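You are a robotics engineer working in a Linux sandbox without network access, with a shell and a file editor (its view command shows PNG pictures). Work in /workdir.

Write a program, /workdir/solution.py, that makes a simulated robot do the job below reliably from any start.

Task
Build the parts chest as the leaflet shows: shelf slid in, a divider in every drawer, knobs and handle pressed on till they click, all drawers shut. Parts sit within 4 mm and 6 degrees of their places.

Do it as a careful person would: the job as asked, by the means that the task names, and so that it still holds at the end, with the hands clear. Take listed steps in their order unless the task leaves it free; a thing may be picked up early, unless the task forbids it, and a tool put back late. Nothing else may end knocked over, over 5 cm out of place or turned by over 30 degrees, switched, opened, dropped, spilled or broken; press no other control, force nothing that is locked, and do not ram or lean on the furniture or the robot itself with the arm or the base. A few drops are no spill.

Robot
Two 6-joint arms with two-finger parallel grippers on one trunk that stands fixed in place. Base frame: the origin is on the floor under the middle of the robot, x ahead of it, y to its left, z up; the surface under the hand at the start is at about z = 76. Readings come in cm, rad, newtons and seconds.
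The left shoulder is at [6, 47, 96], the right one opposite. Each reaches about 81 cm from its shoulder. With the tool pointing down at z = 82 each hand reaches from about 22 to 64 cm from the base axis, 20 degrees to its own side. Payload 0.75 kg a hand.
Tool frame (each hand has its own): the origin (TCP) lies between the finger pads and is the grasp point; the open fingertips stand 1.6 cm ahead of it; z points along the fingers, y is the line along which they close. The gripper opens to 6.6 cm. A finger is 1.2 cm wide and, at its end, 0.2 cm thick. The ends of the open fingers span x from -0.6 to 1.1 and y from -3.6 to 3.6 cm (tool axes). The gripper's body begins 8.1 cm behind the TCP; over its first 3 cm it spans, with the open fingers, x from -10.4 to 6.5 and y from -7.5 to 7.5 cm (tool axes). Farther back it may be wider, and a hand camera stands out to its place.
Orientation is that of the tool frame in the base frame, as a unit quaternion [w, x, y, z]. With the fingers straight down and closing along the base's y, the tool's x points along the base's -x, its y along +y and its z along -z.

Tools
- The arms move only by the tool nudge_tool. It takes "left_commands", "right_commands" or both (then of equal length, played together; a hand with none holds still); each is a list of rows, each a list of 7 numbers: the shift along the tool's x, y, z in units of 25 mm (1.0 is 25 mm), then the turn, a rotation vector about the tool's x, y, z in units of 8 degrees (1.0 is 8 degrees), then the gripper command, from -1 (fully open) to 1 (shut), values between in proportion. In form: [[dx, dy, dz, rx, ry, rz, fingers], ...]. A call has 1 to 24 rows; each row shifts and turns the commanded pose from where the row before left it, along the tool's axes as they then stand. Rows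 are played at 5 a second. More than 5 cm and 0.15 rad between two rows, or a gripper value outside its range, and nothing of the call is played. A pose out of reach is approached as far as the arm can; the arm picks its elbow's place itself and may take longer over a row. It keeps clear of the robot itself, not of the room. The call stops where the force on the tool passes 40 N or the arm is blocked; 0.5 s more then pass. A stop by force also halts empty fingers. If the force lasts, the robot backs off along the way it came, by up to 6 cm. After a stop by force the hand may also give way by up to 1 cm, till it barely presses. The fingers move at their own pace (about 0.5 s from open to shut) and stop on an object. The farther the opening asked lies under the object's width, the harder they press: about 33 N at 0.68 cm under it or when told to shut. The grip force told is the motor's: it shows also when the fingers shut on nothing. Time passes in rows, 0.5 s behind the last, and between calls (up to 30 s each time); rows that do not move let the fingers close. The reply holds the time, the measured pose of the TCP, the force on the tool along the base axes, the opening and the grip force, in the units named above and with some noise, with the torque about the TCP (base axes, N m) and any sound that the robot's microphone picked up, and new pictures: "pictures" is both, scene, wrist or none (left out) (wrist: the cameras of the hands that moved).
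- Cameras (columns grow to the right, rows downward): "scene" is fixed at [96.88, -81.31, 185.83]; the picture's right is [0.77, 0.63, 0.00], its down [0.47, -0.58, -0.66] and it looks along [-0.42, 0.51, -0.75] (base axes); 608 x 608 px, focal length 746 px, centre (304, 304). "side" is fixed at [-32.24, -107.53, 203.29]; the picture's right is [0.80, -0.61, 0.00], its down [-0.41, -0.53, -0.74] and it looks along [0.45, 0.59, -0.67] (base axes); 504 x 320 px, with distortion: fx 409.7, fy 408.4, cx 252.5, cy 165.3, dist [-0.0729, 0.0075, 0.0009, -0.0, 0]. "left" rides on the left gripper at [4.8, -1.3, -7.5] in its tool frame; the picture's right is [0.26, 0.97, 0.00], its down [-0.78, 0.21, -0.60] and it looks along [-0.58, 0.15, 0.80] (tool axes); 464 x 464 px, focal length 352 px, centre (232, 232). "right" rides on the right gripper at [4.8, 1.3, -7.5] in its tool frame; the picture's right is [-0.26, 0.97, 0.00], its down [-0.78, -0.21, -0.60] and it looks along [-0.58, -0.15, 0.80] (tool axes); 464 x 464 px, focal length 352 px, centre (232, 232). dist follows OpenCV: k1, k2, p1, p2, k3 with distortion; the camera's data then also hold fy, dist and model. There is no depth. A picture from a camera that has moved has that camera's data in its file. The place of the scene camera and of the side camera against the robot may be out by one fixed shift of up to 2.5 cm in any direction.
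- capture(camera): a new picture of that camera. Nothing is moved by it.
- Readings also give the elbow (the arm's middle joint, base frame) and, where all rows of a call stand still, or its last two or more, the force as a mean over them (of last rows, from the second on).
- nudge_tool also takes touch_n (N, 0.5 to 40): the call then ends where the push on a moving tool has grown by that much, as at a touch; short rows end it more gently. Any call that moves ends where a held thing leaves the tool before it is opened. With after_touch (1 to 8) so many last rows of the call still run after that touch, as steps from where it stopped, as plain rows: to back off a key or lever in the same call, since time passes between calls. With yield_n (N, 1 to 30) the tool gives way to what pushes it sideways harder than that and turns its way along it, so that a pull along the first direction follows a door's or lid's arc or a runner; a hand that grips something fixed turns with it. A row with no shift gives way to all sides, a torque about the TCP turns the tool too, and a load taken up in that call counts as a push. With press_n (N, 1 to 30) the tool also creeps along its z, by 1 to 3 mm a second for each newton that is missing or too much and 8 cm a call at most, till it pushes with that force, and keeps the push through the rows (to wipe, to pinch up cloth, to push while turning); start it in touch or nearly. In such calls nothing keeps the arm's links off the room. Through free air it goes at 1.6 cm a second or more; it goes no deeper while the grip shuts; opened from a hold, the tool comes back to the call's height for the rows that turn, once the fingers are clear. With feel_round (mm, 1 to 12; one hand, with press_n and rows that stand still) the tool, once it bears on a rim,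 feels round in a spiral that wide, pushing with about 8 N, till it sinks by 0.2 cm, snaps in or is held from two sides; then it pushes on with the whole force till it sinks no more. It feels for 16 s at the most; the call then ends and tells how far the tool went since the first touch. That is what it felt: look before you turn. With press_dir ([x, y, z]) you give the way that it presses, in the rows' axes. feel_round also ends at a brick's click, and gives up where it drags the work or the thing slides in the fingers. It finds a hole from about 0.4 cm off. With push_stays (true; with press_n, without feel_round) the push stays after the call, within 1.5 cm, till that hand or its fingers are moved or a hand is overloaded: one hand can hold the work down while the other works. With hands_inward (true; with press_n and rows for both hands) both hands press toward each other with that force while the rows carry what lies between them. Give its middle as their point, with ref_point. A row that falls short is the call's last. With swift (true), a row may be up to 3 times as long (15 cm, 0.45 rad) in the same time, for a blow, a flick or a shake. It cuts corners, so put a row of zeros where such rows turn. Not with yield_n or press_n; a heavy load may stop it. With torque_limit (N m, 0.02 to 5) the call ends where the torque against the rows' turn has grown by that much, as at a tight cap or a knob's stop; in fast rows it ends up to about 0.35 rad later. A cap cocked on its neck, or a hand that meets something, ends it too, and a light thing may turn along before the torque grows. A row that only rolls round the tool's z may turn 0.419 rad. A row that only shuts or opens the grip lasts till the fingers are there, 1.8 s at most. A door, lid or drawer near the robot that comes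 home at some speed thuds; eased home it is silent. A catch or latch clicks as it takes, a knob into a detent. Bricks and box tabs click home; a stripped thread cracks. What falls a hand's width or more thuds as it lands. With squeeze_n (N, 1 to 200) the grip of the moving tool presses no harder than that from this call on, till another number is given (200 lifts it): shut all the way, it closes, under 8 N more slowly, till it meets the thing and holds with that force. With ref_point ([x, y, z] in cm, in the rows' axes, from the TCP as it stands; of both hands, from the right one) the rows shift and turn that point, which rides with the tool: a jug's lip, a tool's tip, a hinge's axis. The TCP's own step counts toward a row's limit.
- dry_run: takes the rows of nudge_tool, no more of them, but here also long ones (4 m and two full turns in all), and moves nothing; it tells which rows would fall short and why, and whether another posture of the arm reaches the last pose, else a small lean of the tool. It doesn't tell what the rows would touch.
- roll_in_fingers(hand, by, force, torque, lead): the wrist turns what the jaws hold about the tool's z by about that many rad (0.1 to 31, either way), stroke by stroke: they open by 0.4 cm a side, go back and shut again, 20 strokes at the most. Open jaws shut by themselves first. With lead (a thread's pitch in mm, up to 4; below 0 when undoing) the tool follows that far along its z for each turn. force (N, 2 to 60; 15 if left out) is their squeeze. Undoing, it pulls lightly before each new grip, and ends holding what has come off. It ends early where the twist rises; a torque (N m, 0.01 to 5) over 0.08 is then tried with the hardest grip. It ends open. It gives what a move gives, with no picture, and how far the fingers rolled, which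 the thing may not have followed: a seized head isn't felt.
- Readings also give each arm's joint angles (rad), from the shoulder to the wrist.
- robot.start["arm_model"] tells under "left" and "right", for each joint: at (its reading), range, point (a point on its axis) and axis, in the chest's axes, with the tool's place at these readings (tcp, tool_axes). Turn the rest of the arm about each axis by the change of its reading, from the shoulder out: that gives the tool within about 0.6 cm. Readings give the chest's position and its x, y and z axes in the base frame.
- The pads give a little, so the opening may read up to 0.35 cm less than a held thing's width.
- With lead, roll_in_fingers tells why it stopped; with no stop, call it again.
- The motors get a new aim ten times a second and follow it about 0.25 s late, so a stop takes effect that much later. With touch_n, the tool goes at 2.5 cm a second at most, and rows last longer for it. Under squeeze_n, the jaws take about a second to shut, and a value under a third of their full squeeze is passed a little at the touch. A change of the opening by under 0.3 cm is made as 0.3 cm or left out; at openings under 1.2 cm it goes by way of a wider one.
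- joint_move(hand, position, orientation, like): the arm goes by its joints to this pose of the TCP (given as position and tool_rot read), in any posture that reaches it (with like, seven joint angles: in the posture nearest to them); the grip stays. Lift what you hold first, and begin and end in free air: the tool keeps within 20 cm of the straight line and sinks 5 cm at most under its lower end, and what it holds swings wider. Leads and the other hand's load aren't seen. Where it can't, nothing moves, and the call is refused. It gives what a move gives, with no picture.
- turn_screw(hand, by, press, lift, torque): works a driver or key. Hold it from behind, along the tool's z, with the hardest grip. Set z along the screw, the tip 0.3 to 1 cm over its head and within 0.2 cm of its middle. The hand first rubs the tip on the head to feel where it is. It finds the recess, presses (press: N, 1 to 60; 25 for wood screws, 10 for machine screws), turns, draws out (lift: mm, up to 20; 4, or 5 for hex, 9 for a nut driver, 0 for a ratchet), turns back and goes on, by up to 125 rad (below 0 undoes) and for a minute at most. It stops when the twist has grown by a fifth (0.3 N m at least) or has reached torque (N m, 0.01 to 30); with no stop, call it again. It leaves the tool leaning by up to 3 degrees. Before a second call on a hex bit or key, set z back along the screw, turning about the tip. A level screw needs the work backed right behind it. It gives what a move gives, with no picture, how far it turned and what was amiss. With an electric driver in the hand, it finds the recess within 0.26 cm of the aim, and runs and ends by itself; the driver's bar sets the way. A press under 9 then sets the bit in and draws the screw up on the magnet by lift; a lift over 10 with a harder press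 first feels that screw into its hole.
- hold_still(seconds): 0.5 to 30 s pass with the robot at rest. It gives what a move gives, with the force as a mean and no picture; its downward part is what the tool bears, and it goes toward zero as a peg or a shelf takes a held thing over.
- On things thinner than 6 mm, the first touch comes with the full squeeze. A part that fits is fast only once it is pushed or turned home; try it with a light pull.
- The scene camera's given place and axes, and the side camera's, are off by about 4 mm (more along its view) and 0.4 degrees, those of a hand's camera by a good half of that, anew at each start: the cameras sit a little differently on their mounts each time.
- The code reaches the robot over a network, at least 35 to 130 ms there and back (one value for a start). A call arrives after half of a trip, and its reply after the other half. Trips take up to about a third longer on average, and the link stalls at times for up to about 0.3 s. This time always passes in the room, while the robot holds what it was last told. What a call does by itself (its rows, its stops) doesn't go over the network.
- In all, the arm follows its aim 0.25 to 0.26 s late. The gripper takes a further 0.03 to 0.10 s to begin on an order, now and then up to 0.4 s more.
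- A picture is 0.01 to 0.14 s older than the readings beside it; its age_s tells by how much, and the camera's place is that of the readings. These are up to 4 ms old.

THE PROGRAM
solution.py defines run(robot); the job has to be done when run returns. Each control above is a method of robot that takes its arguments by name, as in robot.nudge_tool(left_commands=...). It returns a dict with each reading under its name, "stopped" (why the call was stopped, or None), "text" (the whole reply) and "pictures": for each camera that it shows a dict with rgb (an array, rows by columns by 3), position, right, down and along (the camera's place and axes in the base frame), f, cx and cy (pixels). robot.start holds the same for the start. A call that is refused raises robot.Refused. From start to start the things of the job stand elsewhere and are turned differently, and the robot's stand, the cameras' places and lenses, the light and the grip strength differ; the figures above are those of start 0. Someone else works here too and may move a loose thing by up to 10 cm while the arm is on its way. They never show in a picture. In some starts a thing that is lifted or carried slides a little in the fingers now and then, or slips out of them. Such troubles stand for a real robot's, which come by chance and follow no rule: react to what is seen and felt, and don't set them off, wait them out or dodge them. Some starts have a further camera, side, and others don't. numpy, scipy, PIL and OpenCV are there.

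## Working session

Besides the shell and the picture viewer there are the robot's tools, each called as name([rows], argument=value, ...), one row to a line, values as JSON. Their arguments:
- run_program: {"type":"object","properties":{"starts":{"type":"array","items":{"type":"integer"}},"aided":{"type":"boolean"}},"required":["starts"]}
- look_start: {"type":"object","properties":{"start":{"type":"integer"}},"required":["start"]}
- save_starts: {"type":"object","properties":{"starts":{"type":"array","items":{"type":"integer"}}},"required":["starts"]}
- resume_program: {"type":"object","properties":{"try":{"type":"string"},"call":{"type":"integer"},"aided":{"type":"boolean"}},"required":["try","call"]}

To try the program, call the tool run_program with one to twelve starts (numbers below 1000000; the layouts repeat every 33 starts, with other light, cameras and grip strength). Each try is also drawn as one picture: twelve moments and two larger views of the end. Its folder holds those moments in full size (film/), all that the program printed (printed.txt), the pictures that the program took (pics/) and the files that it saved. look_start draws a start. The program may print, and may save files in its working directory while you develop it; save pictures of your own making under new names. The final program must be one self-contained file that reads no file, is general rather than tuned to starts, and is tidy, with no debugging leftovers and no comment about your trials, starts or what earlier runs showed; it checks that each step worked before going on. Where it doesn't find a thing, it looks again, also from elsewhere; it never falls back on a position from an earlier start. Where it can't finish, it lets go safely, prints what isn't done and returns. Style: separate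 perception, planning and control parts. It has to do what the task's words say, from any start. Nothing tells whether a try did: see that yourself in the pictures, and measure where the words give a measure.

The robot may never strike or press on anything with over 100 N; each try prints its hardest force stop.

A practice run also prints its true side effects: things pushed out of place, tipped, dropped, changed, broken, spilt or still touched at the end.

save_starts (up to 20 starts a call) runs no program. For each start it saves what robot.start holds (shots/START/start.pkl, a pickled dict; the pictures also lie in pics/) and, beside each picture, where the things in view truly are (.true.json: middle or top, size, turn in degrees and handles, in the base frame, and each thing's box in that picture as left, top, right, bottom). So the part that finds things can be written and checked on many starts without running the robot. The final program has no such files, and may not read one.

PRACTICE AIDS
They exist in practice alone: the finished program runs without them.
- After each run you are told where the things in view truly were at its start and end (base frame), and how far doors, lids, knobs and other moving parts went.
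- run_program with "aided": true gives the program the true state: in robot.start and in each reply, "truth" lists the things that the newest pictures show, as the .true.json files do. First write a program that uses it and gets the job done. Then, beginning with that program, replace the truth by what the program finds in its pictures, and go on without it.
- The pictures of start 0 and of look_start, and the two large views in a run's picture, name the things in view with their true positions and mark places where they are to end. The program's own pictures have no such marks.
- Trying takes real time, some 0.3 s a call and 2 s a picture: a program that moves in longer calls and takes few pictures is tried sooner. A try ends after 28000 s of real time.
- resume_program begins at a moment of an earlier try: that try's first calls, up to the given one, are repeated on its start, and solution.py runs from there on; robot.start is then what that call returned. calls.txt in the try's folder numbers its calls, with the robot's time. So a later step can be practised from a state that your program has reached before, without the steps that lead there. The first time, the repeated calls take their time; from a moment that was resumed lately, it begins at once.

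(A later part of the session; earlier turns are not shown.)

```bash
cd /workdir/dev; cat src/45* src/47* src/48*
```

```text
# ---------------------------------------------------------------------------
# Perception: finding things by their colour in charts of the bench
# ---------------------------------------------------------------------------

WHOLE_BENCH = np.array([(30.0, -76.0), (86.0, 68.0)])


class Chart:
    """Several views laid over each other on a level grid; columns run along x and rows along y."""

    def __init__(self, views, area=WHOLE_BENCH, cell=0.35):
        self.views, self.corner, self.cell = views, np.array(area[0], float), cell
        self.size = tuple(int(count) for count in (area[1] - self.corner) / cell)
        self.places = self.corner + cell * np.stack(np.meshgrid(*map(np.arange, self.size)), -1)

    def cell_at(self, frame):
        return tuple(np.round((frame[:2, 3] - self.corner) / self.cell).astype(int)[::-1])

    def share(self, stuff, height, prior=0.0):
        """How far the views agree that each cell at a height shows a stuff, and the weight of those views."""
        total, weight = np.zeros((2, *self.size[::-1]), np.float32)
        for view in self.views:
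            homography = view.level_homography(self.corner, self.cell, TABLE_Z + height)
            columns, rows = (np.arange(count, dtype=np.float32) for count in self.size)
            depth = (homography[2, 0] * columns + homography[2, 2]).astype(np.float32) \
                + (homography[2, 1] * rows).astype(np.float32)[:, None]
            usable = view.clear if stuff == "green" else view.clear & (view.stuffs["green"] < 128)
            layers = warp(cv2.merge([view.stuffs[stuff] * usable, usable * 255]), homography, self.size)
            sharpness = np.where(depth > 1, 30 / np.maximum(depth, 18), 0) ** 3 / 255
            total += sharpness * layers[..., 0]
            weight += sharpness * layers[..., 1]
        return (total + 0.15 * prior) / (weight + 0.15), weight

    def covered(self, outline):
        cells = np.round((np.asarray(outline)[:, :2] - self.corner) / self.cell * 16).astype(np.int32)
        return cv2.fillConvexPoly(np.zeros(self.size[::-1], np.uint8), cv2.convexHull(cells), 1, shift=4) > 0

    def stencil(self, rectangles, yaw, radius):
        image = np.zeros((2 * radius + 1,) * 2, np.uint8)
        for x0, x1, y0, y1 in rectangles:
            corners = np.array([(x0, y0), (x1, y0), (x1, y1), (x0, y1)]) @ rot_z(yaw)[:2, :2].T
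            cv2.fillConvexPoly(image, np.round((corners / self.cell + radius) * 16).astype(np.int32), 255, shift=4)
        return image.astype(np.float32)

    def matches(self, share, inside, around, yaws, apart, most, least=0.3):
        """The best poses and scores of a pattern that has the stuff inside and none around it."""
        radius = int(np.max(np.hypot(*np.abs(np.array(around)).reshape(-1, 2, 2).max(2).T)) / self.cell) + 2
        best, turned = np.full(share.shape, -1, np.float32), np.zeros(share.shape)
        for yaw in yaws:
            core = self.stencil(inside, yaw, radius)
            rim = np.maximum(self.stencil(around, yaw, radius) - cv2.dilate(core, None), 0)
            score = cv2.filter2D(share, -1, core / core.sum() - rim / rim.sum(), borderType=cv2.BORDER_CONSTANT)
            turned[score > best] = yaw
            best = np.maximum(best, score)
        found = []
        while len(found) < most and best.max() > least:
            cell = np.unravel_index(best.argmax(), best.shape)
            found.append((flat_pose(*self.places[cell], turned[cell]), float(best[cell])))
            best[np.linalg.norm(self.places - self.places[cell], axis=2) < apart] = -1
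        return found

    def slabs(self, share, shape, most, least=0.3, rim=1.2, step=7.5):
        """Poses and scores of patches with a shape's outline."""
        x, y = shape.high[:2] - self.cell / 2
        return self.matches(share, [(-x, x, -y, y)], [(-x - rim, x + rim, -y - rim, y + rim)],
                            np.arange(-90, 90, step) * DEG, 1.8 * min(x, y), most, least)


def around(frame, reach):
    return frame[:2, 3] + np.array([[-reach], [reach]])


def nearest_views(views, frame, count):
    """The views that show a place, the closest first."""
    showing = [view for view in views if view.shows(frame[:3, 3] + Z)]
    return sorted(showing, key=lambda view: np.linalg.norm(view.camera[:3, 3] - frame[:3, 3]))[:count]


def footprint(shape, frame, margin=0.0):
    bounds = zip(shape.low - margin, shape.high + margin)
    return apply(frame, list(itertools.product(*bounds)))[:, :2]


def facing_evidence(thing, frame, views, others):
    """By how many pieces of edge the pictures bear out the marks of the front better than at the other end."""
    marks, chance = (CASE_MARKS, 0.68) if thing.shape is CASE else (DRAWER_MARKS, 0.4)
    for part in thing.parts(DIVIDER) + thing.parts(KNOB):
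        marks = marks.joined(part.shape, part.frame[:3, 3])

    def evidence(candidate):
        support, count = edge_support(marks, candidate, views, thing.placed(candidate) + others)
        return (support - chance) * count
    return evidence(frame) - evidence(turned(frame))


def best_fits(fits, least, most=1):
    """The frames of the best supported fits that do not lie on one another."""
    frames = []
    for frame, support, count in sorted(fits, key=lambda fit: 2 / (fit[2] + 1) - fit[1]):
        if support > least and count >= 12 and all(distance(frame, other) > 1.3 for other in frames):
            frames.append(frame)
    return frames[:most]


def aim_knob(views, middle):
    """The fit of a knob that lies on its side near a place: the red body, and the way its steel pin points."""
    chart = Chart(views, around(pose(middle), 2.6), 0.1)
    red, steel = (chart.share(stuff, middle[2] - TABLE_Z)[0] for stuff in ("red", "steel"))
    centre = middle[:2]
    for reach in (1.6, 1.2):
        weights = red ** 4 * (np.linalg.norm(chart.places - centre, axis=2) < reach) + 1e-9
        centre = np.tensordot(weights, chart.places, 2) / weights.sum()
    offsets = chart.places - centre
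    pin = steel ** 2 * (np.abs(np.linalg.norm(offsets, axis=2) - 1.3) < 0.3)
    bearings = np.arctan2(offsets[..., 1], offsets[..., 0])
    yaws = np.arange(0, 360, 6) * DEG
    scores = np.array([np.sum(pin * np.exp(12 * np.cos(bearings - yaw) - 12)) for yaw in yaws])
    peaks = np.flatnonzero((scores >= np.roll(scores, 1)) & (scores >= np.roll(scores, -1)))
    fits = [fit_edges(KNOB, flat_pose(*centre, yaws[peak], middle[2]) @ pose(X * KNOB_LENGTH / 2),
                      views[:3], level_ways(0.12, 7 * DEG), count=160)
            for peak in sorted(peaks, key=lambda index: -scores[index])[:3]]
    return max(fits, key=lambda fit: fit[1])


def refit_knob(fit, frame, views, ways, others=()):
    """A poor fit of a knob, or a clearly better one in which it has turned or rolled from its frame."""
    middle = frame @ pose(-X * KNOB_LENGTH / 2)
    starts = [turned(middle, yaw * DEG) @ pose(X * KNOB_LENGTH / 2) for yaw in range(30, 360, 30)]
    starts.append(aim_knob(views, middle[:3, 3])[0])
    best = max((fit_edges(KNOB, start, views, ways, others, count=160) for start in starts), key=lambda other: other[1])
    return best if best[1] > fit[1] + 0.06 else fit


class Finder:
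    """Searches views of the bench for things, leaving out the places of those that are known."""

    def __init__(self, views, world):
        self.views, self.world, self.chart = views, world, Chart(views)

    @property
    def known(self):
        return self.world.placed()

    def find(self, shape, most):
        searches = {LEAFLET: self.leaflet, CASE: self.case, DRAWER: self.drawers, SHELF: self.shelf, REST: self.rest,
                    HANDLE: self.handle, KNOB: self.knobs, DIVIDER: self.dividers}
        return searches[shape](most) if shape in searches else self.plank(shape)

    def share(self, stuff, height, without=(), margin=0.8, prior=0.0):
        """A stuff's share in the chart, blank under the leaflet and under known things of some shapes."""
        share = self.chart.share(stuff, height, prior)[0]
        for shape, frame in self.known:
            if shape is LEAFLET:
                share[self.chart.covered(apply(frame, [(x, y, 0) for x in (1, 40) for y in (-24, 24)]))] = 0
            elif shape in without:
                share[self.chart.covered(footprint(shape, frame, margin))] = 0
        return share

    def blockers(self, frame):
        return [entry for entry in self.known if entry[0] in (CASE, DRAWER) and distance(entry[1], frame) > 1.5]

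    def fit(self, shape, frame, ways, count=4, rounds=(1.0, 0.25)):
        views = nearest_views(self.views, frame @ pose(shape.middle), count)
        return fit_edges(shape, frame, views, ways, self.blockers(frame), rounds)

    def faced(self, thing, frame, habit):
        """The frame, turned round if its front shows at the other end; habit favours the way the thing faced."""
        views = self.views if thing.shape is CASE else nearest_views(self.views, frame, 4)
        evidence = facing_evidence(thing, frame, views, self.blockers(frame))
        return frame if evidence + habit * frame[:3, 0] @ thing.frame[:3, 0] > 0 else turned(frame)

    def leaflet(self, most):
        share = 1 - self.share("bench", 0.3, prior=0.3) ** 0.5
        found = self.chart.matches(share, [(0, 7, -20.5, 20.5)], [(-4, 7, -25, 25)], np.arange(-30, 31, 3) * DEG, 30, most)
        return [fit_edges(LEAFLET, flat @ pose(axes=rot_y(LEAFLET_LEAN)), self.views, level_ways(0.7, 1.5 * DEG))[0]
                for flat, _ in found]

    def case(self, most):
        found = self.chart.slabs(self.share("green", CASE_TOP, prior=0.6) ** 3, CASE, most)
        return best_fits([self.fit(CASE, flat, level_ways(0.5, 3 * DEG), 8) for flat, _ in found], 0.45)

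    def drawers(self, most):
        share = self.share("steel", DRAWER_TOP, (CASE, DRAWER, SHELF, RACK), 0.3) ** 1.5
        return best_fits([self.fit(DRAWER, flat, level_ways(0.3, 4 * DEG))
                          for flat, _ in self.chart.slabs(share, DRAWER, most + 4, rim=0.9)], 0.55, most)

    def shelf(self, most):
        """The shelf may lie on the bench, on its rest or aslant with one edge on each."""
        ways = level_ways(0.4, 3 * DEG) + tilting_ways(0.3, 4 * DEG)
        starts = [pose(Z * 0.2), pose(Z * 1.6)] + [pose(Z * height, rotation(sign * tilt * DEG * axis)) for sign in (1, -1)
                                                  for height, tilt, axis in ((0.9, 11, Y), (1.5, 20, Y), (1.0, 7, X))]
        return best_fits([self.fit(SHELF, flat @ start, ways, rounds=(1.0, 0.5, 0.2)) for start in starts for flat, _ in
                          self.chart.slabs(self.share("steel", 1.2, (CASE, DRAWER, RACK)), SHELF, most)], 0.55)

    def handle(self, most):
        """The handle lies on its side or stands on its pins."""
        fits, bar = [], (-0.2, 0.2, -3.2, 3.2)
        for stance, bars in ((HANDLE_LYING, [bar, (0.5, 2.6, 3.8, 4.2), (0.5, 2.6, -4.2, -3.8)]), (HANDLE_STANDING, [bar])):
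            share = np.sqrt(self.share("steel", apply(stance, Z * BAR_Z)[2], (CASE, DRAWER, SHELF, RACK), 0.5))
            wide = cv2.morphologyEx(share, cv2.MORPH_OPEN, np.ones((int(2.2 / self.chart.cell),) * 2))
            share[self.chart.places[..., 0] < self.world.edge] = 0
            found = self.chart.matches(np.maximum(share - wide, 0), bars, [(-1.5, bars[-1][1] + 1.5, -5.4, 5.4)],
                                       np.arange(0, 360, 7.5) * DEG, 3, 3, 0.3)
            fits += [self.fit(HANDLE, flat @ stance, level_ways(0.25, 4 * DEG), 6) for flat, _ in found]
        log("handles", [(desc(f), round(s, 2), c) for f, s, c in fits if s > 0.6])
        return best_fits([fit for fit in fits if apply(fit[0], Z * BAR_Z)[0] > self.world.edge + 1], 0.68, most)

    def knobs(self, most):
        """A knob lies on the bench or on one of the strips."""
        raised = np.any([np.zeros(self.chart.size[::-1], bool)] + [
            self.chart.covered(footprint(*entry)) for entry in self.known if entry[0] in (LONG_STRIP, SHORT_STRIP)], 0)
        heights = KNOB_RADIUS + raised * LONG_STRIP.high[2]
        share = sum(self.share("red", height, (KNOB,), 0.2) * (heights == height) for height in np.unique(heights))
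        found = self.chart.matches(share, [(-0.5, 0.5, -0.5, 0.5)], [(-2.2, 2.2, -2.2, 2.2)], [0.0], 1.6, most, 0.4)
        return [aim_knob(nearest_views(self.views, flat, 4), flat[:3, 3] + Z * heights[self.chart.cell_at(flat)])[0]
                for flat, _ in found]

    def dividers(self, most):
        """The dividers stand in the slots of the rack."""
        taken = [frame for shape, frame in self.known if shape is DIVIDER]
        slots = [rack @ slot for shape, rack in self.known if shape is RACK for slot in SLOTS]
        return best_fits([self.fit(DIVIDER, slot, level_ways(0.1, 1 * DEG)) for slot in slots
                          if all(distance(slot, frame) > 1.6 for frame in taken)], 0.5, most)

    def woodwork(self):
        share = np.sqrt(self.share("wood", 1.3, (LONG_STRIP, RACK, SHORT_STRIP), 1.2, prior=0.1))
        return share * (self.chart.places[..., 1] < 30)

    def plank(self, shape):
        share = self.woodwork()
        if shape is RACK:
            share = cv2.morphologyEx(share, cv2.MORPH_CLOSE, np.ones((4, 4)))
        return [self.fit(shape, flat, level_ways(0.3, 2 * DEG))[0] for flat, _ in self.chart.slabs(share, shape, 1, step=4)]

    def rest(self, most):
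        rails = [(-3.8, 3.8, 4.4, 5.7), (-3.8, 3.8, -5.7, -4.4), (-1, 1, -4.4, 4.4)]
        found = self.chart.matches(self.woodwork(), rails, [(-5, 5, -7, 7)], np.arange(-90, 90, 5) * DEG, 9, most, 0.25)
        return [flat for flat, _ in found]

    def bench_edge(self):
        """The x at which the bench begins."""
        profile = np.percentile(self.chart.share("bench", 0, prior=0.5)[0], 70, axis=0)
        xs = self.chart.places[0, :, 0]
        return float(np.max(xs[(profile < 0.8) & (xs < 44)], initial=xs[0])) + self.chart.cell

    def clutter(self):
        """Places of whatever else stands on the bench; its height is not known."""
        chart = self.chart
        share, weight = chart.share("bench", 1.0, prior=0.5)
        foreign = (share < 0.3) & (weight > 0.2) & (chart.places[..., 0] > self.world.edge + 8)
        for shape, frame in self.known:
            foreign &= ~chart.covered(footprint(shape, frame, 3.5))
            if shape is LEAFLET:
                foreign &= ~chart.covered(apply(frame, [(x, y, 0) for x in (1, 40) for y in (-24, 24)]))
        _, labels, sizes, _ = cv2.connectedComponentsWithStats(foreign.astype(np.uint8))
        return chart.places[foreign & (sizes[labels, cv2.CC_STAT_AREA] * chart.cell ** 2 > 25)]

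    def blind_spots(self):
        """Places beside the case that it hides from all the views."""
        chart = self.chart
        blind = chart.share("red", KNOB_RADIUS)[1] < 0.25
        return np.vstack([np.zeros((0, 2))] + [
            chart.places[blind & chart.covered(footprint(CASE, frame, 9)) & ~chart.covered(footprint(CASE, frame, 1.2))]
            for shape, frame in self.known if shape is CASE])
# ---------------------------------------------------------------------------
# Perception: keeping stock of what stands where
# ---------------------------------------------------------------------------

STOCK = {LEAFLET: 1, CASE: 1, LONG_STRIP: 1, RACK: 1, SHORT_STRIP: 1, REST: 1,
         DIVIDER: 6, DRAWER: 6, SHELF: 1, KNOB: 6, HANDLE: 1}
PARTS = (CASE, SHELF, DIVIDER, KNOB, DRAWER, HANDLE)


class Thing:
    """A loose thing or a part of one. The frames of its fitted parts are told in its own."""

    def __init__(self, shape):
        self.shape, self.frame, self.fitted = shape, np.eye(4), []
        self.seat, self.home, self.setbacks = None, False, 0

    def placed(self, frame=None):
        frame = self.frame if frame is None else frame
        return [(self.shape, frame)] + [entry for part in self.fitted for entry in part.placed(frame @ part.frame)]

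    @property
    def look(self):
        """The shape that it shows. Drawers have too much play in their bays to serve as marks of the case."""
        whole = self.shape
        for part in self.fitted:
            whole = whole.joined(part.look, part.frame[:3, 3], part.home and part.shape not in (DRAWER, HANDLE))
        return whole

    def parts(self, shape):
        return [part for part in self.fitted if part.shape is shape]

    @property
    def underside(self):
        return np.vstack([apply(seat, shape.underside) for shape, seat in self.placed(np.eye(4))
                          if shape is self.shape or shape is KNOB])


class World:
    """The things on the bench and in the hands, and those that have gone from their last known places."""

    def __init__(self):
        self.things, self.lost = [], []
        self.edge, self.clutter, self.blind = None, np.zeros((0, 2)), np.zeros((0, 2))

    def all(self, shape):
        return [thing for thing in self.things if thing.shape is shape]

    def placed(self, *without):
        return [entry for thing in self.things if thing not in without for entry in thing.placed()]

    def lacking(self, shape):
        entries = self.placed() + [entry for thing in self.lost for entry in thing.placed()[1:]]
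        return STOCK[shape] - sum(entry[0] is shape for entry in entries)

    def lose(self, thing):
        if thing in self.things:
            self.things.remove(thing)
            self.lost.append(thing)

    def regain(self, thing):
        self.lost.remove(thing)
        self.things.append(thing)

    def nearest_lost(self, shape, frame):
        """The distance to the nearest lost thing of a shape, and that thing."""
        return min(((distance(thing.frame, frame), thing) for thing in self.lost if thing.shape is shape),
                   key=lambda entry: entry[0], default=(math.inf, None))

    def fit(self, part, target, seat, short=0 * Z):
        self.things.remove(part)
        part.seat, part.frame, part.home = seat, shifted(seat, short), not np.any(short)
        target.fitted.append(part)

    def unfit(self, part, target):
        target.fitted.remove(part)
        part.frame = target.frame @ part.frame
        self.lost.append(part)


def confirm_things(world, finder, held):
    """Sharpens the poses of the things that the views bear out, and loses those that they deny."""
    for thing in [thing for thing in world.things if thing not in held]:
        frame, support, count = finder.fit(thing.look, thing.frame, level_ways(0.2, 2 * DEG))
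        if thing.shape is KNOB and 0.55 < support < 0.85:
            frame, support, count = refit_knob((frame, support, count), frame, nearest_views(finder.views, frame, 3),
                                               level_ways(0.15, 7 * DEG), finder.blockers(frame))
        log("confirm", thing.shape.name, dd(thing.frame, frame), round(support, 2), count)
        if count >= 12 and support < 0.55:
            world.lose(thing)
        elif count >= 12:
            thing.frame = finder.faced(thing, frame, 6) if thing.shape in (CASE, DRAWER) and not thing.fitted else frame


def search_things(world, finder, shape):
    """Finds those that are lacking of a shape; each is taken for the lost one that was nearest."""
    frames = finder.find(shape, world.lacking(shape))
    for frame in sorted(frames, key=lambda found: world.nearest_lost(shape, found)[0]):
        known = world.nearest_lost(shape, frame)[1]
        thing = known or Thing(shape)
        if shape in (CASE, DRAWER):
            frame = finder.faced(thing, frame, 6 if known or shape is DRAWER else 0)
        log("found", shape.name, desc(frame), known and dd(known.frame, frame))
        thing.frame = frame
        if known:
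            world.lost.remove(known)
        world.things.append(thing)


def take_stock(world, views, held=()):
    finder = Finder(views, world)
    world.edge = world.edge or finder.bench_edge()
    confirm_things(world, finder, held)
    for shape in STOCK:
        if world.lacking(shape) > 0:
            search_things(world, finder, shape)
        for thing in [thing for thing in world.lost if thing.shape is shape and shape not in PARTS]:
            world.regain(thing)
    if not held:
        world.clutter = finder.clutter()
        world.blind = finder.blind_spots() if any(map(world.lacking, PARTS)) else np.zeros((0, 2))
# ---------------------------------------------------------------------------
# Perception: measuring one thing in a picture from close by
# ---------------------------------------------------------------------------


def fit_standing(thing, view, others):
    """The frame of a thing that stands on the bench, or None if it is not near its known place."""
    tilts = tilting_ways(0.15, 1.5 * DEG) if thing.shape in (SHELF, HANDLE) else tilting_ways(0.08, 0.2 * DEG)
    ways = level_ways(0.3, (6 if thing.shape is KNOB else 3) * DEG) + tilts
    frame, support, count = fit_widely(thing.look, thing.frame, [view], ways, others)
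    if thing.shape is KNOB and support < 0.9:
        frame, support, count = refit_knob((frame, support, count), thing.frame, [view], ways, others)
    log("measure", thing.shape.name, desc(frame), dd(thing.frame, frame), round(support, 2), count)
    shot("m", view, thing.placed(frame))
    return frame if support > (0.45 if distance(frame, thing.frame) < 0.4 else 0.62) else None


def slid_frames(thing, frame, tool):
    """Where a thing may be that has slid far between the pads, or has also swivelled under its weight."""
    axis, pads = tool[:3, 1], apply(tool, Z * 0.8)
    down = unit(axis[2] * axis - Z)
    aside = [shifted(frame, side * 0.8 * cross(down, axis) + drop * down) for side in (-1, 1) for drop in (0, 0.9)]
    lower = [shifted(frame, drop * down) for drop in (0.7, 1.3, 1.9, 2.5)]
    droop = np.sign(cross(apply(frame, thing.shape.middle) - pads, -Z) @ axis) * 16 * DEG
    return aside + lower + [pose(pads, rotation(droop * axis)) @ shifted(low, -pads) for low in lower]


def fit_held(thing, frame, view, others):
    """The frame of the thing between the fingers, which may have slid from a frame; None if it does not show."""
    ways = held_ways(view.tool, frame, 0.2, 3 * DEG, (3 if thing.shape is CASE else 1) * DEG)
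    fits = [fit_widely(thing.look, frame, [view], ways, others)]
    if fits[0][1] < 0.68:
        far = [fit_edges(thing.look, start, [view], ways, others) for start in slid_frames(thing, frame, view.tool)]
        fits += [fit for fit in far if fit[1] > 0.68]
    fitted, support, count = max(fits, key=lambda fit: fit[1] - 2 / (fit[2] + 1) + 0.08 * (fit is fits[0]))
    log("hold", thing.shape.name, dd(frame, fitted), round(support, 2), count, len(fits))
    shot("h", view, thing.placed(fitted))
    return fitted if support > 0.5 else None


def fit_seated(part, target, frame, way, view):
    """How far a part is short of its seat on a target at some frame, or None if it does not show there."""
    others = [(target.shape, frame)] + [entry for other in target.fitted if other is not part
                                        for entry in other.placed(frame @ other.frame) if entry[0].opaque]
    ways = [np.r_[frame[:3, :3] @ axis * (0.3 if axis @ way else 0.07), 0, 0, 0] for axis in np.eye(3)]
    ways.append(np.r_[0, 0, 0, Z * 0.7 * DEG])
    fitted, support, count = fit_widely(part.look, frame @ part.frame, [view], ways, others)
    log("seated", part.shape.name, dd(frame @ part.seat, fitted), round(support, 2), count, true_offset(None, part.shape, target, part.seat))
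    shot("home", view, part.placed(fitted))
    return float((part.seat - inverse(frame) @ fitted)[:3, 3] @ way) if support > 0.55 and count >= 8 else None
```

```bash
cd /workdir/dev; cat src/50* src/52* src/55*
```

```text
# ---------------------------------------------------------------------------
# Planning: what is in the way
# ---------------------------------------------------------------------------


class Relief:
    """The height of all that stands on the bench, on a grid."""

    CELL, CORNER, SIZE = 0.2, np.array([26.0, -80.0]), (310, 780)

    def __init__(self, world, *without):
        self.heights = np.maximum(self.patches(world.clutter, 60, 15), self.patches(world.blind, 2 * KNOB_RADIUS, 3))
        slabs = []
        for shape, frame in world.placed(*without):
            boxes = zip(shape.centres, shape.halves)
            if shape is LEAFLET:
                boxes = [((4, 0, z), (4, 21, 1)) for z in range(1, 31, 2)]
            elif shape is DRAWER:
                boxes = [(shape.middle, shape.high - shape.middle)]
            for centre, half in boxes:
                corners = apply(frame, centre + half * np.array(list(itertools.product((-1, 1), repeat=3))))
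                slabs.append((corners[:, 2].max() - TABLE_Z, corners[:, :2]))
        standing = np.zeros_like(self.heights)
        for height, outline in sorted(slabs, key=lambda slab: slab[0]):
            cells = np.round((outline - self.CORNER) / self.CELL * 16).astype(np.int32)
            cv2.fillConvexPoly(standing, cv2.convexHull(cells), float(height), shift=4)
        self.heights = np.maximum(self.heights, standing)
        self.widened = {}

    def patches(self, places, height, size):
        heights = np.zeros(self.SIZE[::-1], np.float32)
        heights[tuple(self.cells(places)[::-1])] = height
        return cv2.dilate(heights, np.ones((size, size), np.uint8))

    def cells(self, points):
        return [np.clip((points[..., axis] - self.CORNER[axis]) / self.CELL + 0.5, 0, self.SIZE[axis] - 1)
                .astype(np.int32) for axis in (0, 1)]

    def under(self, points, reach):
        """The greatest height within a level distance of each point."""
        radius = round(reach / self.CELL)
        if radius not in self.widened:
            disc = cv2.getStructuringElement(cv2.MORPH_ELLIPSE, (2 * radius + 1,) * 2)
            self.widened[radius] = cv2.dilate(self.heights, disc)
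        columns, rows = self.cells(points)
        return self.widened[radius][rows, columns]

    def clears(self, frames, points, margin, radius=0.0, floor=0.0):
        """For each frame, whether balls round these of its points keep a margin from the things.

        From the bare bench they need only keep the distance floor.
        """
        points = apply_each(frames, points)
        heights = self.under(points, margin + radius)
        return np.all(points[..., 2] - radius - TABLE_Z >= np.where(heights > 0, heights + margin, floor), axis=1)

    def clears_hand(self, tools, opening, margin, floor=0.0):
        return (self.clears(tools, finger_points(round(opening, 1)), margin, floor=floor)
                & self.clears(tools, BALLS, 0.3 + margin, BALL_RADIUS, 0.5))

    def crowding(self, tools, opening):
        """A cost for the hand's nearness to things, infinite where it would touch them."""
        costs = np.where(self.clears_hand(tools, opening, 0.0), 4.0, np.inf)
        for margin, cost in ((0.4, 1.2), (1.0, 0.0)):
            fits = np.flatnonzero(costs < np.inf)
            costs[fits[self.clears_hand(tools[fits], opening, margin)]] = cost
        return costs
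# ---------------------------------------------------------------------------
# Planning: the ways to hold each part
# ---------------------------------------------------------------------------


class Grip:
    """The tool's pose in a part's frame, given by the fingertips' place and angles in degrees.

    The hand may lean at the approach; the part then rights itself in the fingers.
    They close to the width, or to at most the slack more.
    """

    def __init__(self, tips, yaw, pitch, width, opening, cost=0.0, lean=0.0, slack=0.0, resting=np.eye(4)):
        self.pose, self.approach = (inverse(resting) @ pose(tips, tool_axes(yaw * DEG, pitch * DEG, angle * DEG))
                                    @ pose(-FINGERTIP) for angle in (0, lean))
        self.tips, self.yaw, self.pitch, self.lean = np.array(tips, float), yaw, pitch, lean
        self.width, self.slack, self.opening, self.cost = width, slack, opening, cost

    def price(self, arm):
        return self.cost + 1.5 * arm.setbacks[self]


def lowest_tips(pitch, gap):
    """The height of the fingertips' middle when their lower corner is a gap above a surface."""
    return gap + 0.5 * abs(math.sin(pitch * DEG))


CASE_GRIPS = [Grip((0, y, CASE_TOP + lowest_tips(pitch, 0.05)), yaw, pitch, 1.4, 3.2,
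                   pitch / 25 + abs(math.cos(yaw * DEG)))
              for y in (-SOCKET_Y, SOCKET_Y) for yaw in range(0, 360, 30) for pitch in (0, 20, 35)]

SHELF_GRIPS = [Grip((x * math.cos(yaw * DEG), y, SHELF_PLATE + lowest_tips(pitch, 0.15 + abs(lean) / 60)), yaw, pitch,
                    0.12, 2.0, abs(lean) / 2.5 + abs(x) / 5 + 2 * (pitch > 45), lean, abs(lean) / 35)
               for y in (-RIB_Y, RIB_Y) for yaw in (0, 180) for lean in (0, -8, 8, -16, 16, -24, 24, -31, 31)
               for x, pitch in ((0, 0), (0, 20), (0, 40), (-2.7, 25), (-2.7, 40), (-2.7, 50))
               if abs(lean) < 20 or pitch < 30]

DIVIDER_GRIPS = [Grip((0, 0, DIVIDER_TOP - 1.1), yaw, pitch, 0.16, 1.8, pitch / 20)
                 for yaw in (90, -90) for pitch in (0, 15, 30)]

DRAWER_GRIPS = [Grip((x * math.cos(yaw * DEG), 0, z), yaw, pitch, 5.1, 6.2, abs(x) / 5 + (z > 2) * 2 + (pitch < 0))
                for yaw in (0, 180) for z in (1.4, 2.4)
                for x, pitch in ((2.3, -20), (2.3, 0), (0, 0), (0.5, 20), (1, 40), (-2.6, 25), (-2.6, 42))]

WALL_GRIPS = [Grip((x, math.sin(yaw * DEG), DRAWER_TOP - 1.1), yaw, pitch, 0.12, 2.0, 7)
              for x in (-4.1, 4.1) for yaw in (-90, 90) for pitch in (0, 25, 45)]


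def knob_grip(yaw, pitch, opening, cost, gap=0.2, slack=0.0):
    middle = -X * (1.1 - 0.65 * abs(math.sin(yaw * DEG)))
    ahead = 0.4 * math.sin(pitch * DEG) * rot_z(yaw * DEG)[:, 0]
    return Grip(middle + ahead + Z * (lowest_tips(pitch, gap) - KNOB_RADIUS), yaw, pitch, 1.6, opening, cost, slack=slack)


KNOB_GRIPS = [knob_grip(yaw, pitch, opening, (pitch < 0) + (opening < 3))
              for yaw in (0, 180) for pitch in (-20, 0, 22, 40) for opening in (3.2, 2.4)]
ROUGH_KNOB_GRIPS = ([knob_grip(yaw, pitch, 3.4, 3 + pitch / 20 + 2 * (yaw % 90 == 60), slack=0.9)
                     for yaw in range(0, 360, 30) if yaw % 180 for pitch in (0, 25, 40, 49)]
                    + [knob_grip(yaw, 49, 3.2, 3) for yaw in (0, 180)]
                    + [knob_grip(yaw, pitch, 1.9, 6, gap=0.5) for yaw in (0, 180) for pitch in (0, 20)])

LEG_GRIPS = [Grip((BAR_Z - 0.95 + 0.35 * math.sin(pitch * DEG), y, lowest_tips(pitch, 0.05)), yaw,
                  pitch * math.cos(yaw * DEG), 0.95, 2.0, (25 - pitch) / 10, resting=HANDLE_LYING)
             for y in (-SOCKET_Y, SOCKET_Y) for yaw in (0, 180) for pitch in (15, 25)]
LYING_GRIPS = ([Grip((0, y, lowest_tips(pitch, 0.05)), yaw, pitch, 0.93, 2.4, abs(y) / 2 + pitch / 20, resting=HANDLE_LYING)
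                for y in (-1.8, 0, 1.8) for yaw in (-90, 90) for pitch in (0, 20, 40)]
               + [Grip((BAR_Z - 0.95 + 0.35 * math.sin(pitch * DEG) * math.cos(yaw * DEG), y, lowest_tips(pitch, 0.05)),
                       yaw, pitch, 0.95, 2.0, 2 + pitch / 20, slack=0.2, resting=HANDLE_LYING)
                  for y in (-SOCKET_Y, SOCKET_Y) for yaw in (0, 180) for pitch in (0, 20, 40)])
BAR_GRIPS = [Grip((0, 0, BAR_Z - 0.9), yaw, pitch, 0.93, 2.6, abs(pitch) / 20)
             for yaw in (-90, 90) for pitch in (-15, 0, 15, 30)]

GRIPS = {CASE: CASE_GRIPS, SHELF: SHELF_GRIPS, DIVIDER: DIVIDER_GRIPS, DRAWER: DRAWER_GRIPS,
         KNOB: KNOB_GRIPS + ROUGH_KNOB_GRIPS, HANDLE: LEG_GRIPS + LYING_GRIPS + BAR_GRIPS}
STANCES = {KNOB: [pose(Z * KNOB_RADIUS)], HANDLE: [HANDLE_LYING, HANDLE_STANDING]}

# Where the shut fingertips bear on a part to push it home
PUSHES = {SHELF: [Grip((-4.7, y, -0.4), 0, pitch, 0, 0, abs(pitch - 36) / 10) for y in (-RIB_Y, RIB_Y) for pitch in (36, 45)],
          DRAWER: [Grip((-DRAWER_END - KNOB_LENGTH - 0.4, 0, 1.5), 0, pitch, 0, 0, abs(pitch - 36) / 10)
                   for pitch in (36, 45)],
          DIVIDER: [Grip(Z * DIVIDER_TOP, yaw, pitch, 0, 0, pitch / 10) for yaw in (0, 180) for pitch in (0, 15)],
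          HANDLE: [Grip(Z * BAR_Z - WIRE_RADIUS * tool_axes(yaw * DEG, pitch * DEG)[:, 2], yaw, pitch, 0, 0,
                        abs(pitch) / 8 + abs(lean) / 15, lean)
                   for yaw in (0, 180) for pitch in (-10, 0, 10, 20) for lean in (0, -20, 20)]}


def grips_for(thing):
    """A drawer can also be taken by an end wall that has no knob."""
    walls = [grip for grip in WALL_GRIPS if thing.shape is DRAWER and (grip.tips[0] > 0 or not thing.parts(KNOB))]
    return GRIPS[thing.shape] + walls
# ---------------------------------------------------------------------------
# Planning: routes by which parts get from grip to grip, and the hands' paths
# ---------------------------------------------------------------------------

HOVER = 3.5
MOVE_PRICE = 8.0


class NoWay(Failure):
    """Planning finds no way."""


def movable(thing):
    return thing.shape in PARTS and thing.shape is not DIVIDER and not thing.parts(DRAWER)


def hovering(tools, height=HOVER):
    """The poses from which the hand goes down to these."""
    return shifted(tools, height * (0.5 * Z - 0.5 * tools[..., :3, 2]))


def clearing_height(thing, grip):
    """The height of hovering at which the fingertips are just above the thing that they are to take."""
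    return 3.8 if thing.shape is DRAWER and grip.width > 1 else 1.9


def pose_costs(arm, relief, tools, opening):
    """What it costs a hand to come down to each pose."""
    costs = arm.strain(tools)
    reached = np.flatnonzero(costs < np.inf)
    above = hovering(tools[reached])
    costs[reached] = np.maximum(costs[reached], arm.strain(above)) + relief.crowding(tools[reached], opening)
    costs[reached[~relief.clears_hand(above, opening, 0.4)]] = np.inf
    return costs


def putting_costs(arm, relief, tools, opening):
    """A thing is not put down where a hand could only just take it again."""
    costs = pose_costs(arm, relief, tools, opening)
    return np.where(costs < 7, costs, np.inf)


def grip_costs(arm, relief, frames, grips):
    """A table of costs, with a row for each frame of the part and a column for each grip."""
    return np.stack([pose_costs(arm, relief, frames @ grip.approach, grip.opening) + grip.price(arm)
                     for grip in grips], 1)


def way_costs(ways, relief, frames):
    """For each frame of a part, the costs of the ways (arm, grip, cost of going on) to take it."""
    return np.stack([pose_costs(arm, relief, frames @ grip.approach, grip.opening) + grip.price(arm) + onward
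                     for arm, grip, onward in ways], 1)


def readiness(ways, relief, frames):
    return way_costs(ways, relief, frames).min(1)


def away_from(places, reach):
    def worth(relief, frames):
        gaps = np.min([np.linalg.norm(frames[:, :2, 3] - place[:2, 3], axis=1) for place in places], axis=0)
        return np.where(gaps > reach, 0.0, np.inf)
    return worth


def before_case(case, points):
    """Which points lie in the space before the case's front, where parts are slid in."""
    local = apply(inverse(case), points)
    return (local[..., 0] < 0) & (local[..., 0] > -21) & (np.abs(local[..., 1]) < 12.5)


def free_spots(world, relief, thing, step=2.0):
    """Frames at which the thing can be put down on the bare bench, and a cost for the tight, far or hindering ones."""
    stance = max(STANCES.get(thing.shape, [np.eye(4)]), key=lambda frame: frame[2, :3] @ thing.frame[2, :3])
    places = np.stack(np.meshgrid(np.arange(world.edge + 3, 68, step), np.arange(-62, 62, step)), -1).reshape(-1, 2)
    places = np.c_[places, np.zeros(len(places))]
    places = places[relief.under(places, 1.0) == 0]
    frames = np.vstack([shifted(np.tile(flat_pose(0, 0, yaw * DEG) @ stance, (len(places), 1, 1)), places)
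                        for yaw in range(0, 360, 15 if thing.shape is CASE else 30)])
    points = apply_each(frames, thing.underside)
    free = (points[..., 0].min(1) > world.edge + 1.0) & (relief.under(points, 0.8).max(1) == 0)
    frames, points = frames[free], points[free]
    costs = (2.5 * (relief.under(points, 2.0).max(1) > 0) + 1.0 * (points[..., 0].min(1) < world.edge + 3)
             + np.linalg.norm(frames[:, :3, 3] - thing.frame[:3, 3], axis=1) / 12)
    for case in world.all(CASE):
        if case is not thing:
            costs += 4.0 * before_case(case.frame, points).any(1)
    return frames, costs


def plan_move(arms, world, thing, worth):
    """The first move (arm, grip, spot) of the cheapest route to a good place, or None to leave the thing be.

    worth gives the cost of going on from each of an array of frames, among the things of a relief.
    """
    relief = Relief(world, thing)
    unlucky = MOVE_PRICE * max(0, thing.setbacks - 2)
    staying = worth(relief, thing.frame[None])[0] + unlucky
    if staying < MOVE_PRICE:
        return None
    holds = [(arm, grip) for arm in arms for grip in grips_for(thing)]
    taking = np.array([grip_costs(arm, relief, thing.frame[None], [grip])[0, 0] for arm, grip in holds])
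    spots, spot_costs = free_spots(world, relief, thing)
    near = np.linalg.norm(spots[:, :2, 3] - thing.frame[:2, 3], axis=1) < 4
    to_go = worth(relief, spots) + spot_costs + MOVE_PRICE + unlucky * near

    def costs_at(chosen, wanted):
        table = np.full((len(spots), len(holds)), np.inf)
        for index in np.flatnonzero(wanted):
            arm, grip = holds[index]
            table[chosen, index] = putting_costs(arm, relief, spots[chosen] @ grip.pose, grip.opening) + grip.price(arm)
        return table

    totals = taking + costs_at(to_go < np.inf, taking < np.inf) + to_go[:, None]
    if min(staying, np.min(totals, initial=np.inf)) > 2.5 * MOVE_PRICE and taking.min() < np.inf:
        costs = costs_at(slice(None), (taking < np.inf) | [grip.cost < 3 for _, grip in holds])
        for _ in range(3):
            onward = np.min(costs + to_go[:, None], axis=0, initial=np.inf)
            to_go = np.minimum(to_go, np.min(costs + onward, axis=1) + spot_costs + MOVE_PRICE)
        totals = taking + costs + to_go[:, None]
    if min(staying, np.min(totals, initial=np.inf)) == np.inf:
        raise NoWay(f"no way to bring the {thing.shape.name} where it is needed")
    if staying <= np.min(totals, initial=np.inf):
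        return None
    spot, hold = np.unravel_index(totals.argmin(), totals.shape)
    return (*holds[hold], spots[spot])


def taking_cost(arms, world, thing):
    relief = Relief(world, thing)
    return min(grip_costs(arm, relief, thing.frame[None], grips_for(thing)).min() for arm in arms)


def plan_room(arms, world, thing, others, plan):
    """One of some others that hinders a plan for a thing, and the worth of the places that it might go to.

    They are thought away, first singly and then more and more, until the plan works; those that
    are hemmed in themselves come last.
    """
    others = sorted(others, key=lambda other: distance(other.frame, thing.frame) + 20 * (other.shape is CASE))
    handy = [other for other in others if taking_cost(arms, world, other) < np.inf]
    others = handy + [other for other in others if other not in handy]
    trial = copy.copy(world)
    for gone in [[other] for other in handy] + [others[:count + 1] for count in range(len(others))]:
        trial.things = [kept for kept in world.things if kept not in gone]
        with contextlib.suppress(NoWay):
            move, other = plan(trial), gone[-1]
            places = [thing.frame, other.frame] + ([move[2]] if move else [])
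            return other, away_from(places, 5 + np.linalg.norm(other.shape.high[:2]) + np.linalg.norm(thing.shape.high[:2]))
    raise NoWay(f"no way to bring the {thing.shape.name} where it is needed")


def setting_down(frames, hold, opening):
    """Tool poses at which a held thing rests at these frames, or as near as the bench lets the fingers go."""
    tools = frames @ inverse(hold)
    lowest = apply_each(tools, finger_points(round(opening, 1)))[..., 2].min(1)
    return shifted(tools, np.maximum(TABLE_Z + 0.03 - lowest, 0)[:, None] * Z)


def plan_put(arm, world, thing, hold, opening, worth):
    """The best spot at which a hand can put down what it holds."""
    relief = Relief(world, thing)
    spots, costs = free_spots(world, relief, thing)
    putting = pose_costs(arm, relief, setting_down(spots, hold, opening), opening)
    costs += putting + 3 * MOVE_PRICE * (putting > 7)
    good = np.flatnonzero(costs < np.inf)
    if not len(good):
        raise NoWay(f"no room to put down the {thing.shape.name}")
    if worth:
        costs[good] += np.minimum(worth(relief, spots[good]), 3 * MOVE_PRICE)
    return spots[costs.argmin()]


def straight(start, end, step=3.5):
    whole = difference(start, end)
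    count = int(max(np.linalg.norm(whole[:3]) / step, np.linalg.norm(whole[3:]) / 0.13)) + 1
    return np.array([nudged(start, whole * (index + 1) / count) for index in range(count)])


def sweeps(arm, start, end):
    """Ways between two poses that turn about the vertical, the short and the long way round."""
    turn = end[:3, :3] @ start[:3, :3].T
    short = math.atan2(turn[1, 0] - turn[0, 1], turn[0, 0] + turn[1, 1])
    tilt = rotation_vector(rot_z(-short) @ turn)
    for angle in (short, short - math.copysign(2 * math.pi, short)):
        count = int(max(distance(start, end) / 3.5, (abs(angle) + np.linalg.norm(tilt)) / 0.13)) + 1
        tools = [pose(start[:3, 3] + share * (end[:3, 3] - start[:3, 3]),
                      rot_z(share * angle) @ rotation(share * tilt) @ start[:3, :3])
                 for share in np.arange(1, count + 1) / count]
        yield np.array([arm.within_reach(tool, 59.8) for tool in tools[:-1]] + [end])


def swing(arm, start, end):
    """The way between two poses on which all joints turn evenly."""
    first, last = arm.solve(start), arm.solve(end)
    if np.isnan([first, last]).any():
        return end[None]
    count = int(np.sum(np.abs(last - first) * (14, 14, 10, 5, 7, 5))) + 1
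    return np.array([arm.forward(first + (last - first) * (index + 1) / count) for index in range(count)])


def halved(start, tools):
    """The poses of a way from a start together with those halfway between them."""
    return np.vstack([tools, (np.vstack([start[None], tools[:-1]]) + tools) / 2])


def body_balls(arm, tool, opening):
    """Centres and radii of balls that cover a hand and, if its arm is given, the forearm."""
    fingers = finger_points(round(opening, 1))
    centres = [apply(tool, BALLS), apply(tool, fingers)]
    radii = [np.full(len(BALLS), BALL_RADIUS), np.zeros(len(fingers))]
    if arm is not None:
        elbow, wrist = arm.chain(arm.solve(tool))[2][2:4]
        centres.append(np.linspace(wrist, elbow, 8))
        radii.append(np.full(8, 4.5))
    return np.vstack(centres), np.concatenate(radii)


def gap_between(first, second):
    (centres_a, radii_a), (centres_b, radii_b) = first, second
    return float(np.nanmin(np.linalg.norm(centres_a[:, None] - centres_b, axis=2) - radii_a[:, None] - radii_b))


def plan_path(arm, relief, other, start, goal, opening, load=None, level_load=False):
    """Tool poses from start to goal over the things between: the legs in free air, and those that go on among things.

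    other are the balls of the other arm. load is the underside of what the hand holds, in the tool's frame.
    """
    def clear(tools, margin):
        free = relief.clears_hand(tools, opening, margin, margin)
        return free if load is None else free & relief.clears(tools, load, margin, floor=min(margin, 0.8))

    def gap(tools):
        return min(gap_between(body_balls(arm, tool, opening), other) for tool in tools)

    def smooth(tools):
        q = arm.solve(tools)
        return np.all(arm.room(q[1:]) > 0.02) and np.all(np.abs(np.diff(q, axis=0)) < 0.5) and np.all(q[1:, 4] > 0.1)

    def stops(end, margin):
        """The end and the poses above it or nearer the robot, that are in free air and in a clear line with it."""
        inward, middle = (unit((aim - end[:3, 3]) * (1, 1, 0)) for aim in (arm.shoulder, 30 * X))
        poses = [arm.within_reach(shifted(end, Z * rise + back))
                 for rise in (1.5, 3, 5, 8, 12, 17, 24) for back in (0, 5 * inward, 13 * inward, 7 * middle)]
        lines = [straight(end, stop, 1.0) for stop, free in zip(poses, clear(np.array(poses), margin)) if free]
        return ([end] * bool(clear(end[None], margin)[0])
                + [line[-1] for line in lines if smooth(line) and clear(line[1:], 0.0).all()])

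    def length(pair):
        corners = (start, *pair, goal)
        return sum(1.5 * math.sqrt(gone) + gone for gone in map(distance, corners, corners[1:]))

    least_gap = min(3.0, gap([start, goal]) - 0.5)
    for margin in (1.4, 0.6) if load is None else (2.4, 1.4, 0.6):
        for up, over in sorted(itertools.product(stops(start, margin), stops(goal, margin)), key=length):
            for middle in itertools.chain(sweeps(arm, up, over), [] if level_load else [swing(arm, up, over)]):
                if clear(halved(up, middle), margin).all() and smooth(np.vstack([up[None], middle])):
                    crossing = [straight(start, up)] * (up is not start) + [middle]
                    landing = [straight(over, goal)] * (over is not goal)
                    if gap(np.vstack(crossing + landing)) > least_gap:
                        return crossing, landing
    raise NoWay(f"no clear path for the {arm.side} hand")
```

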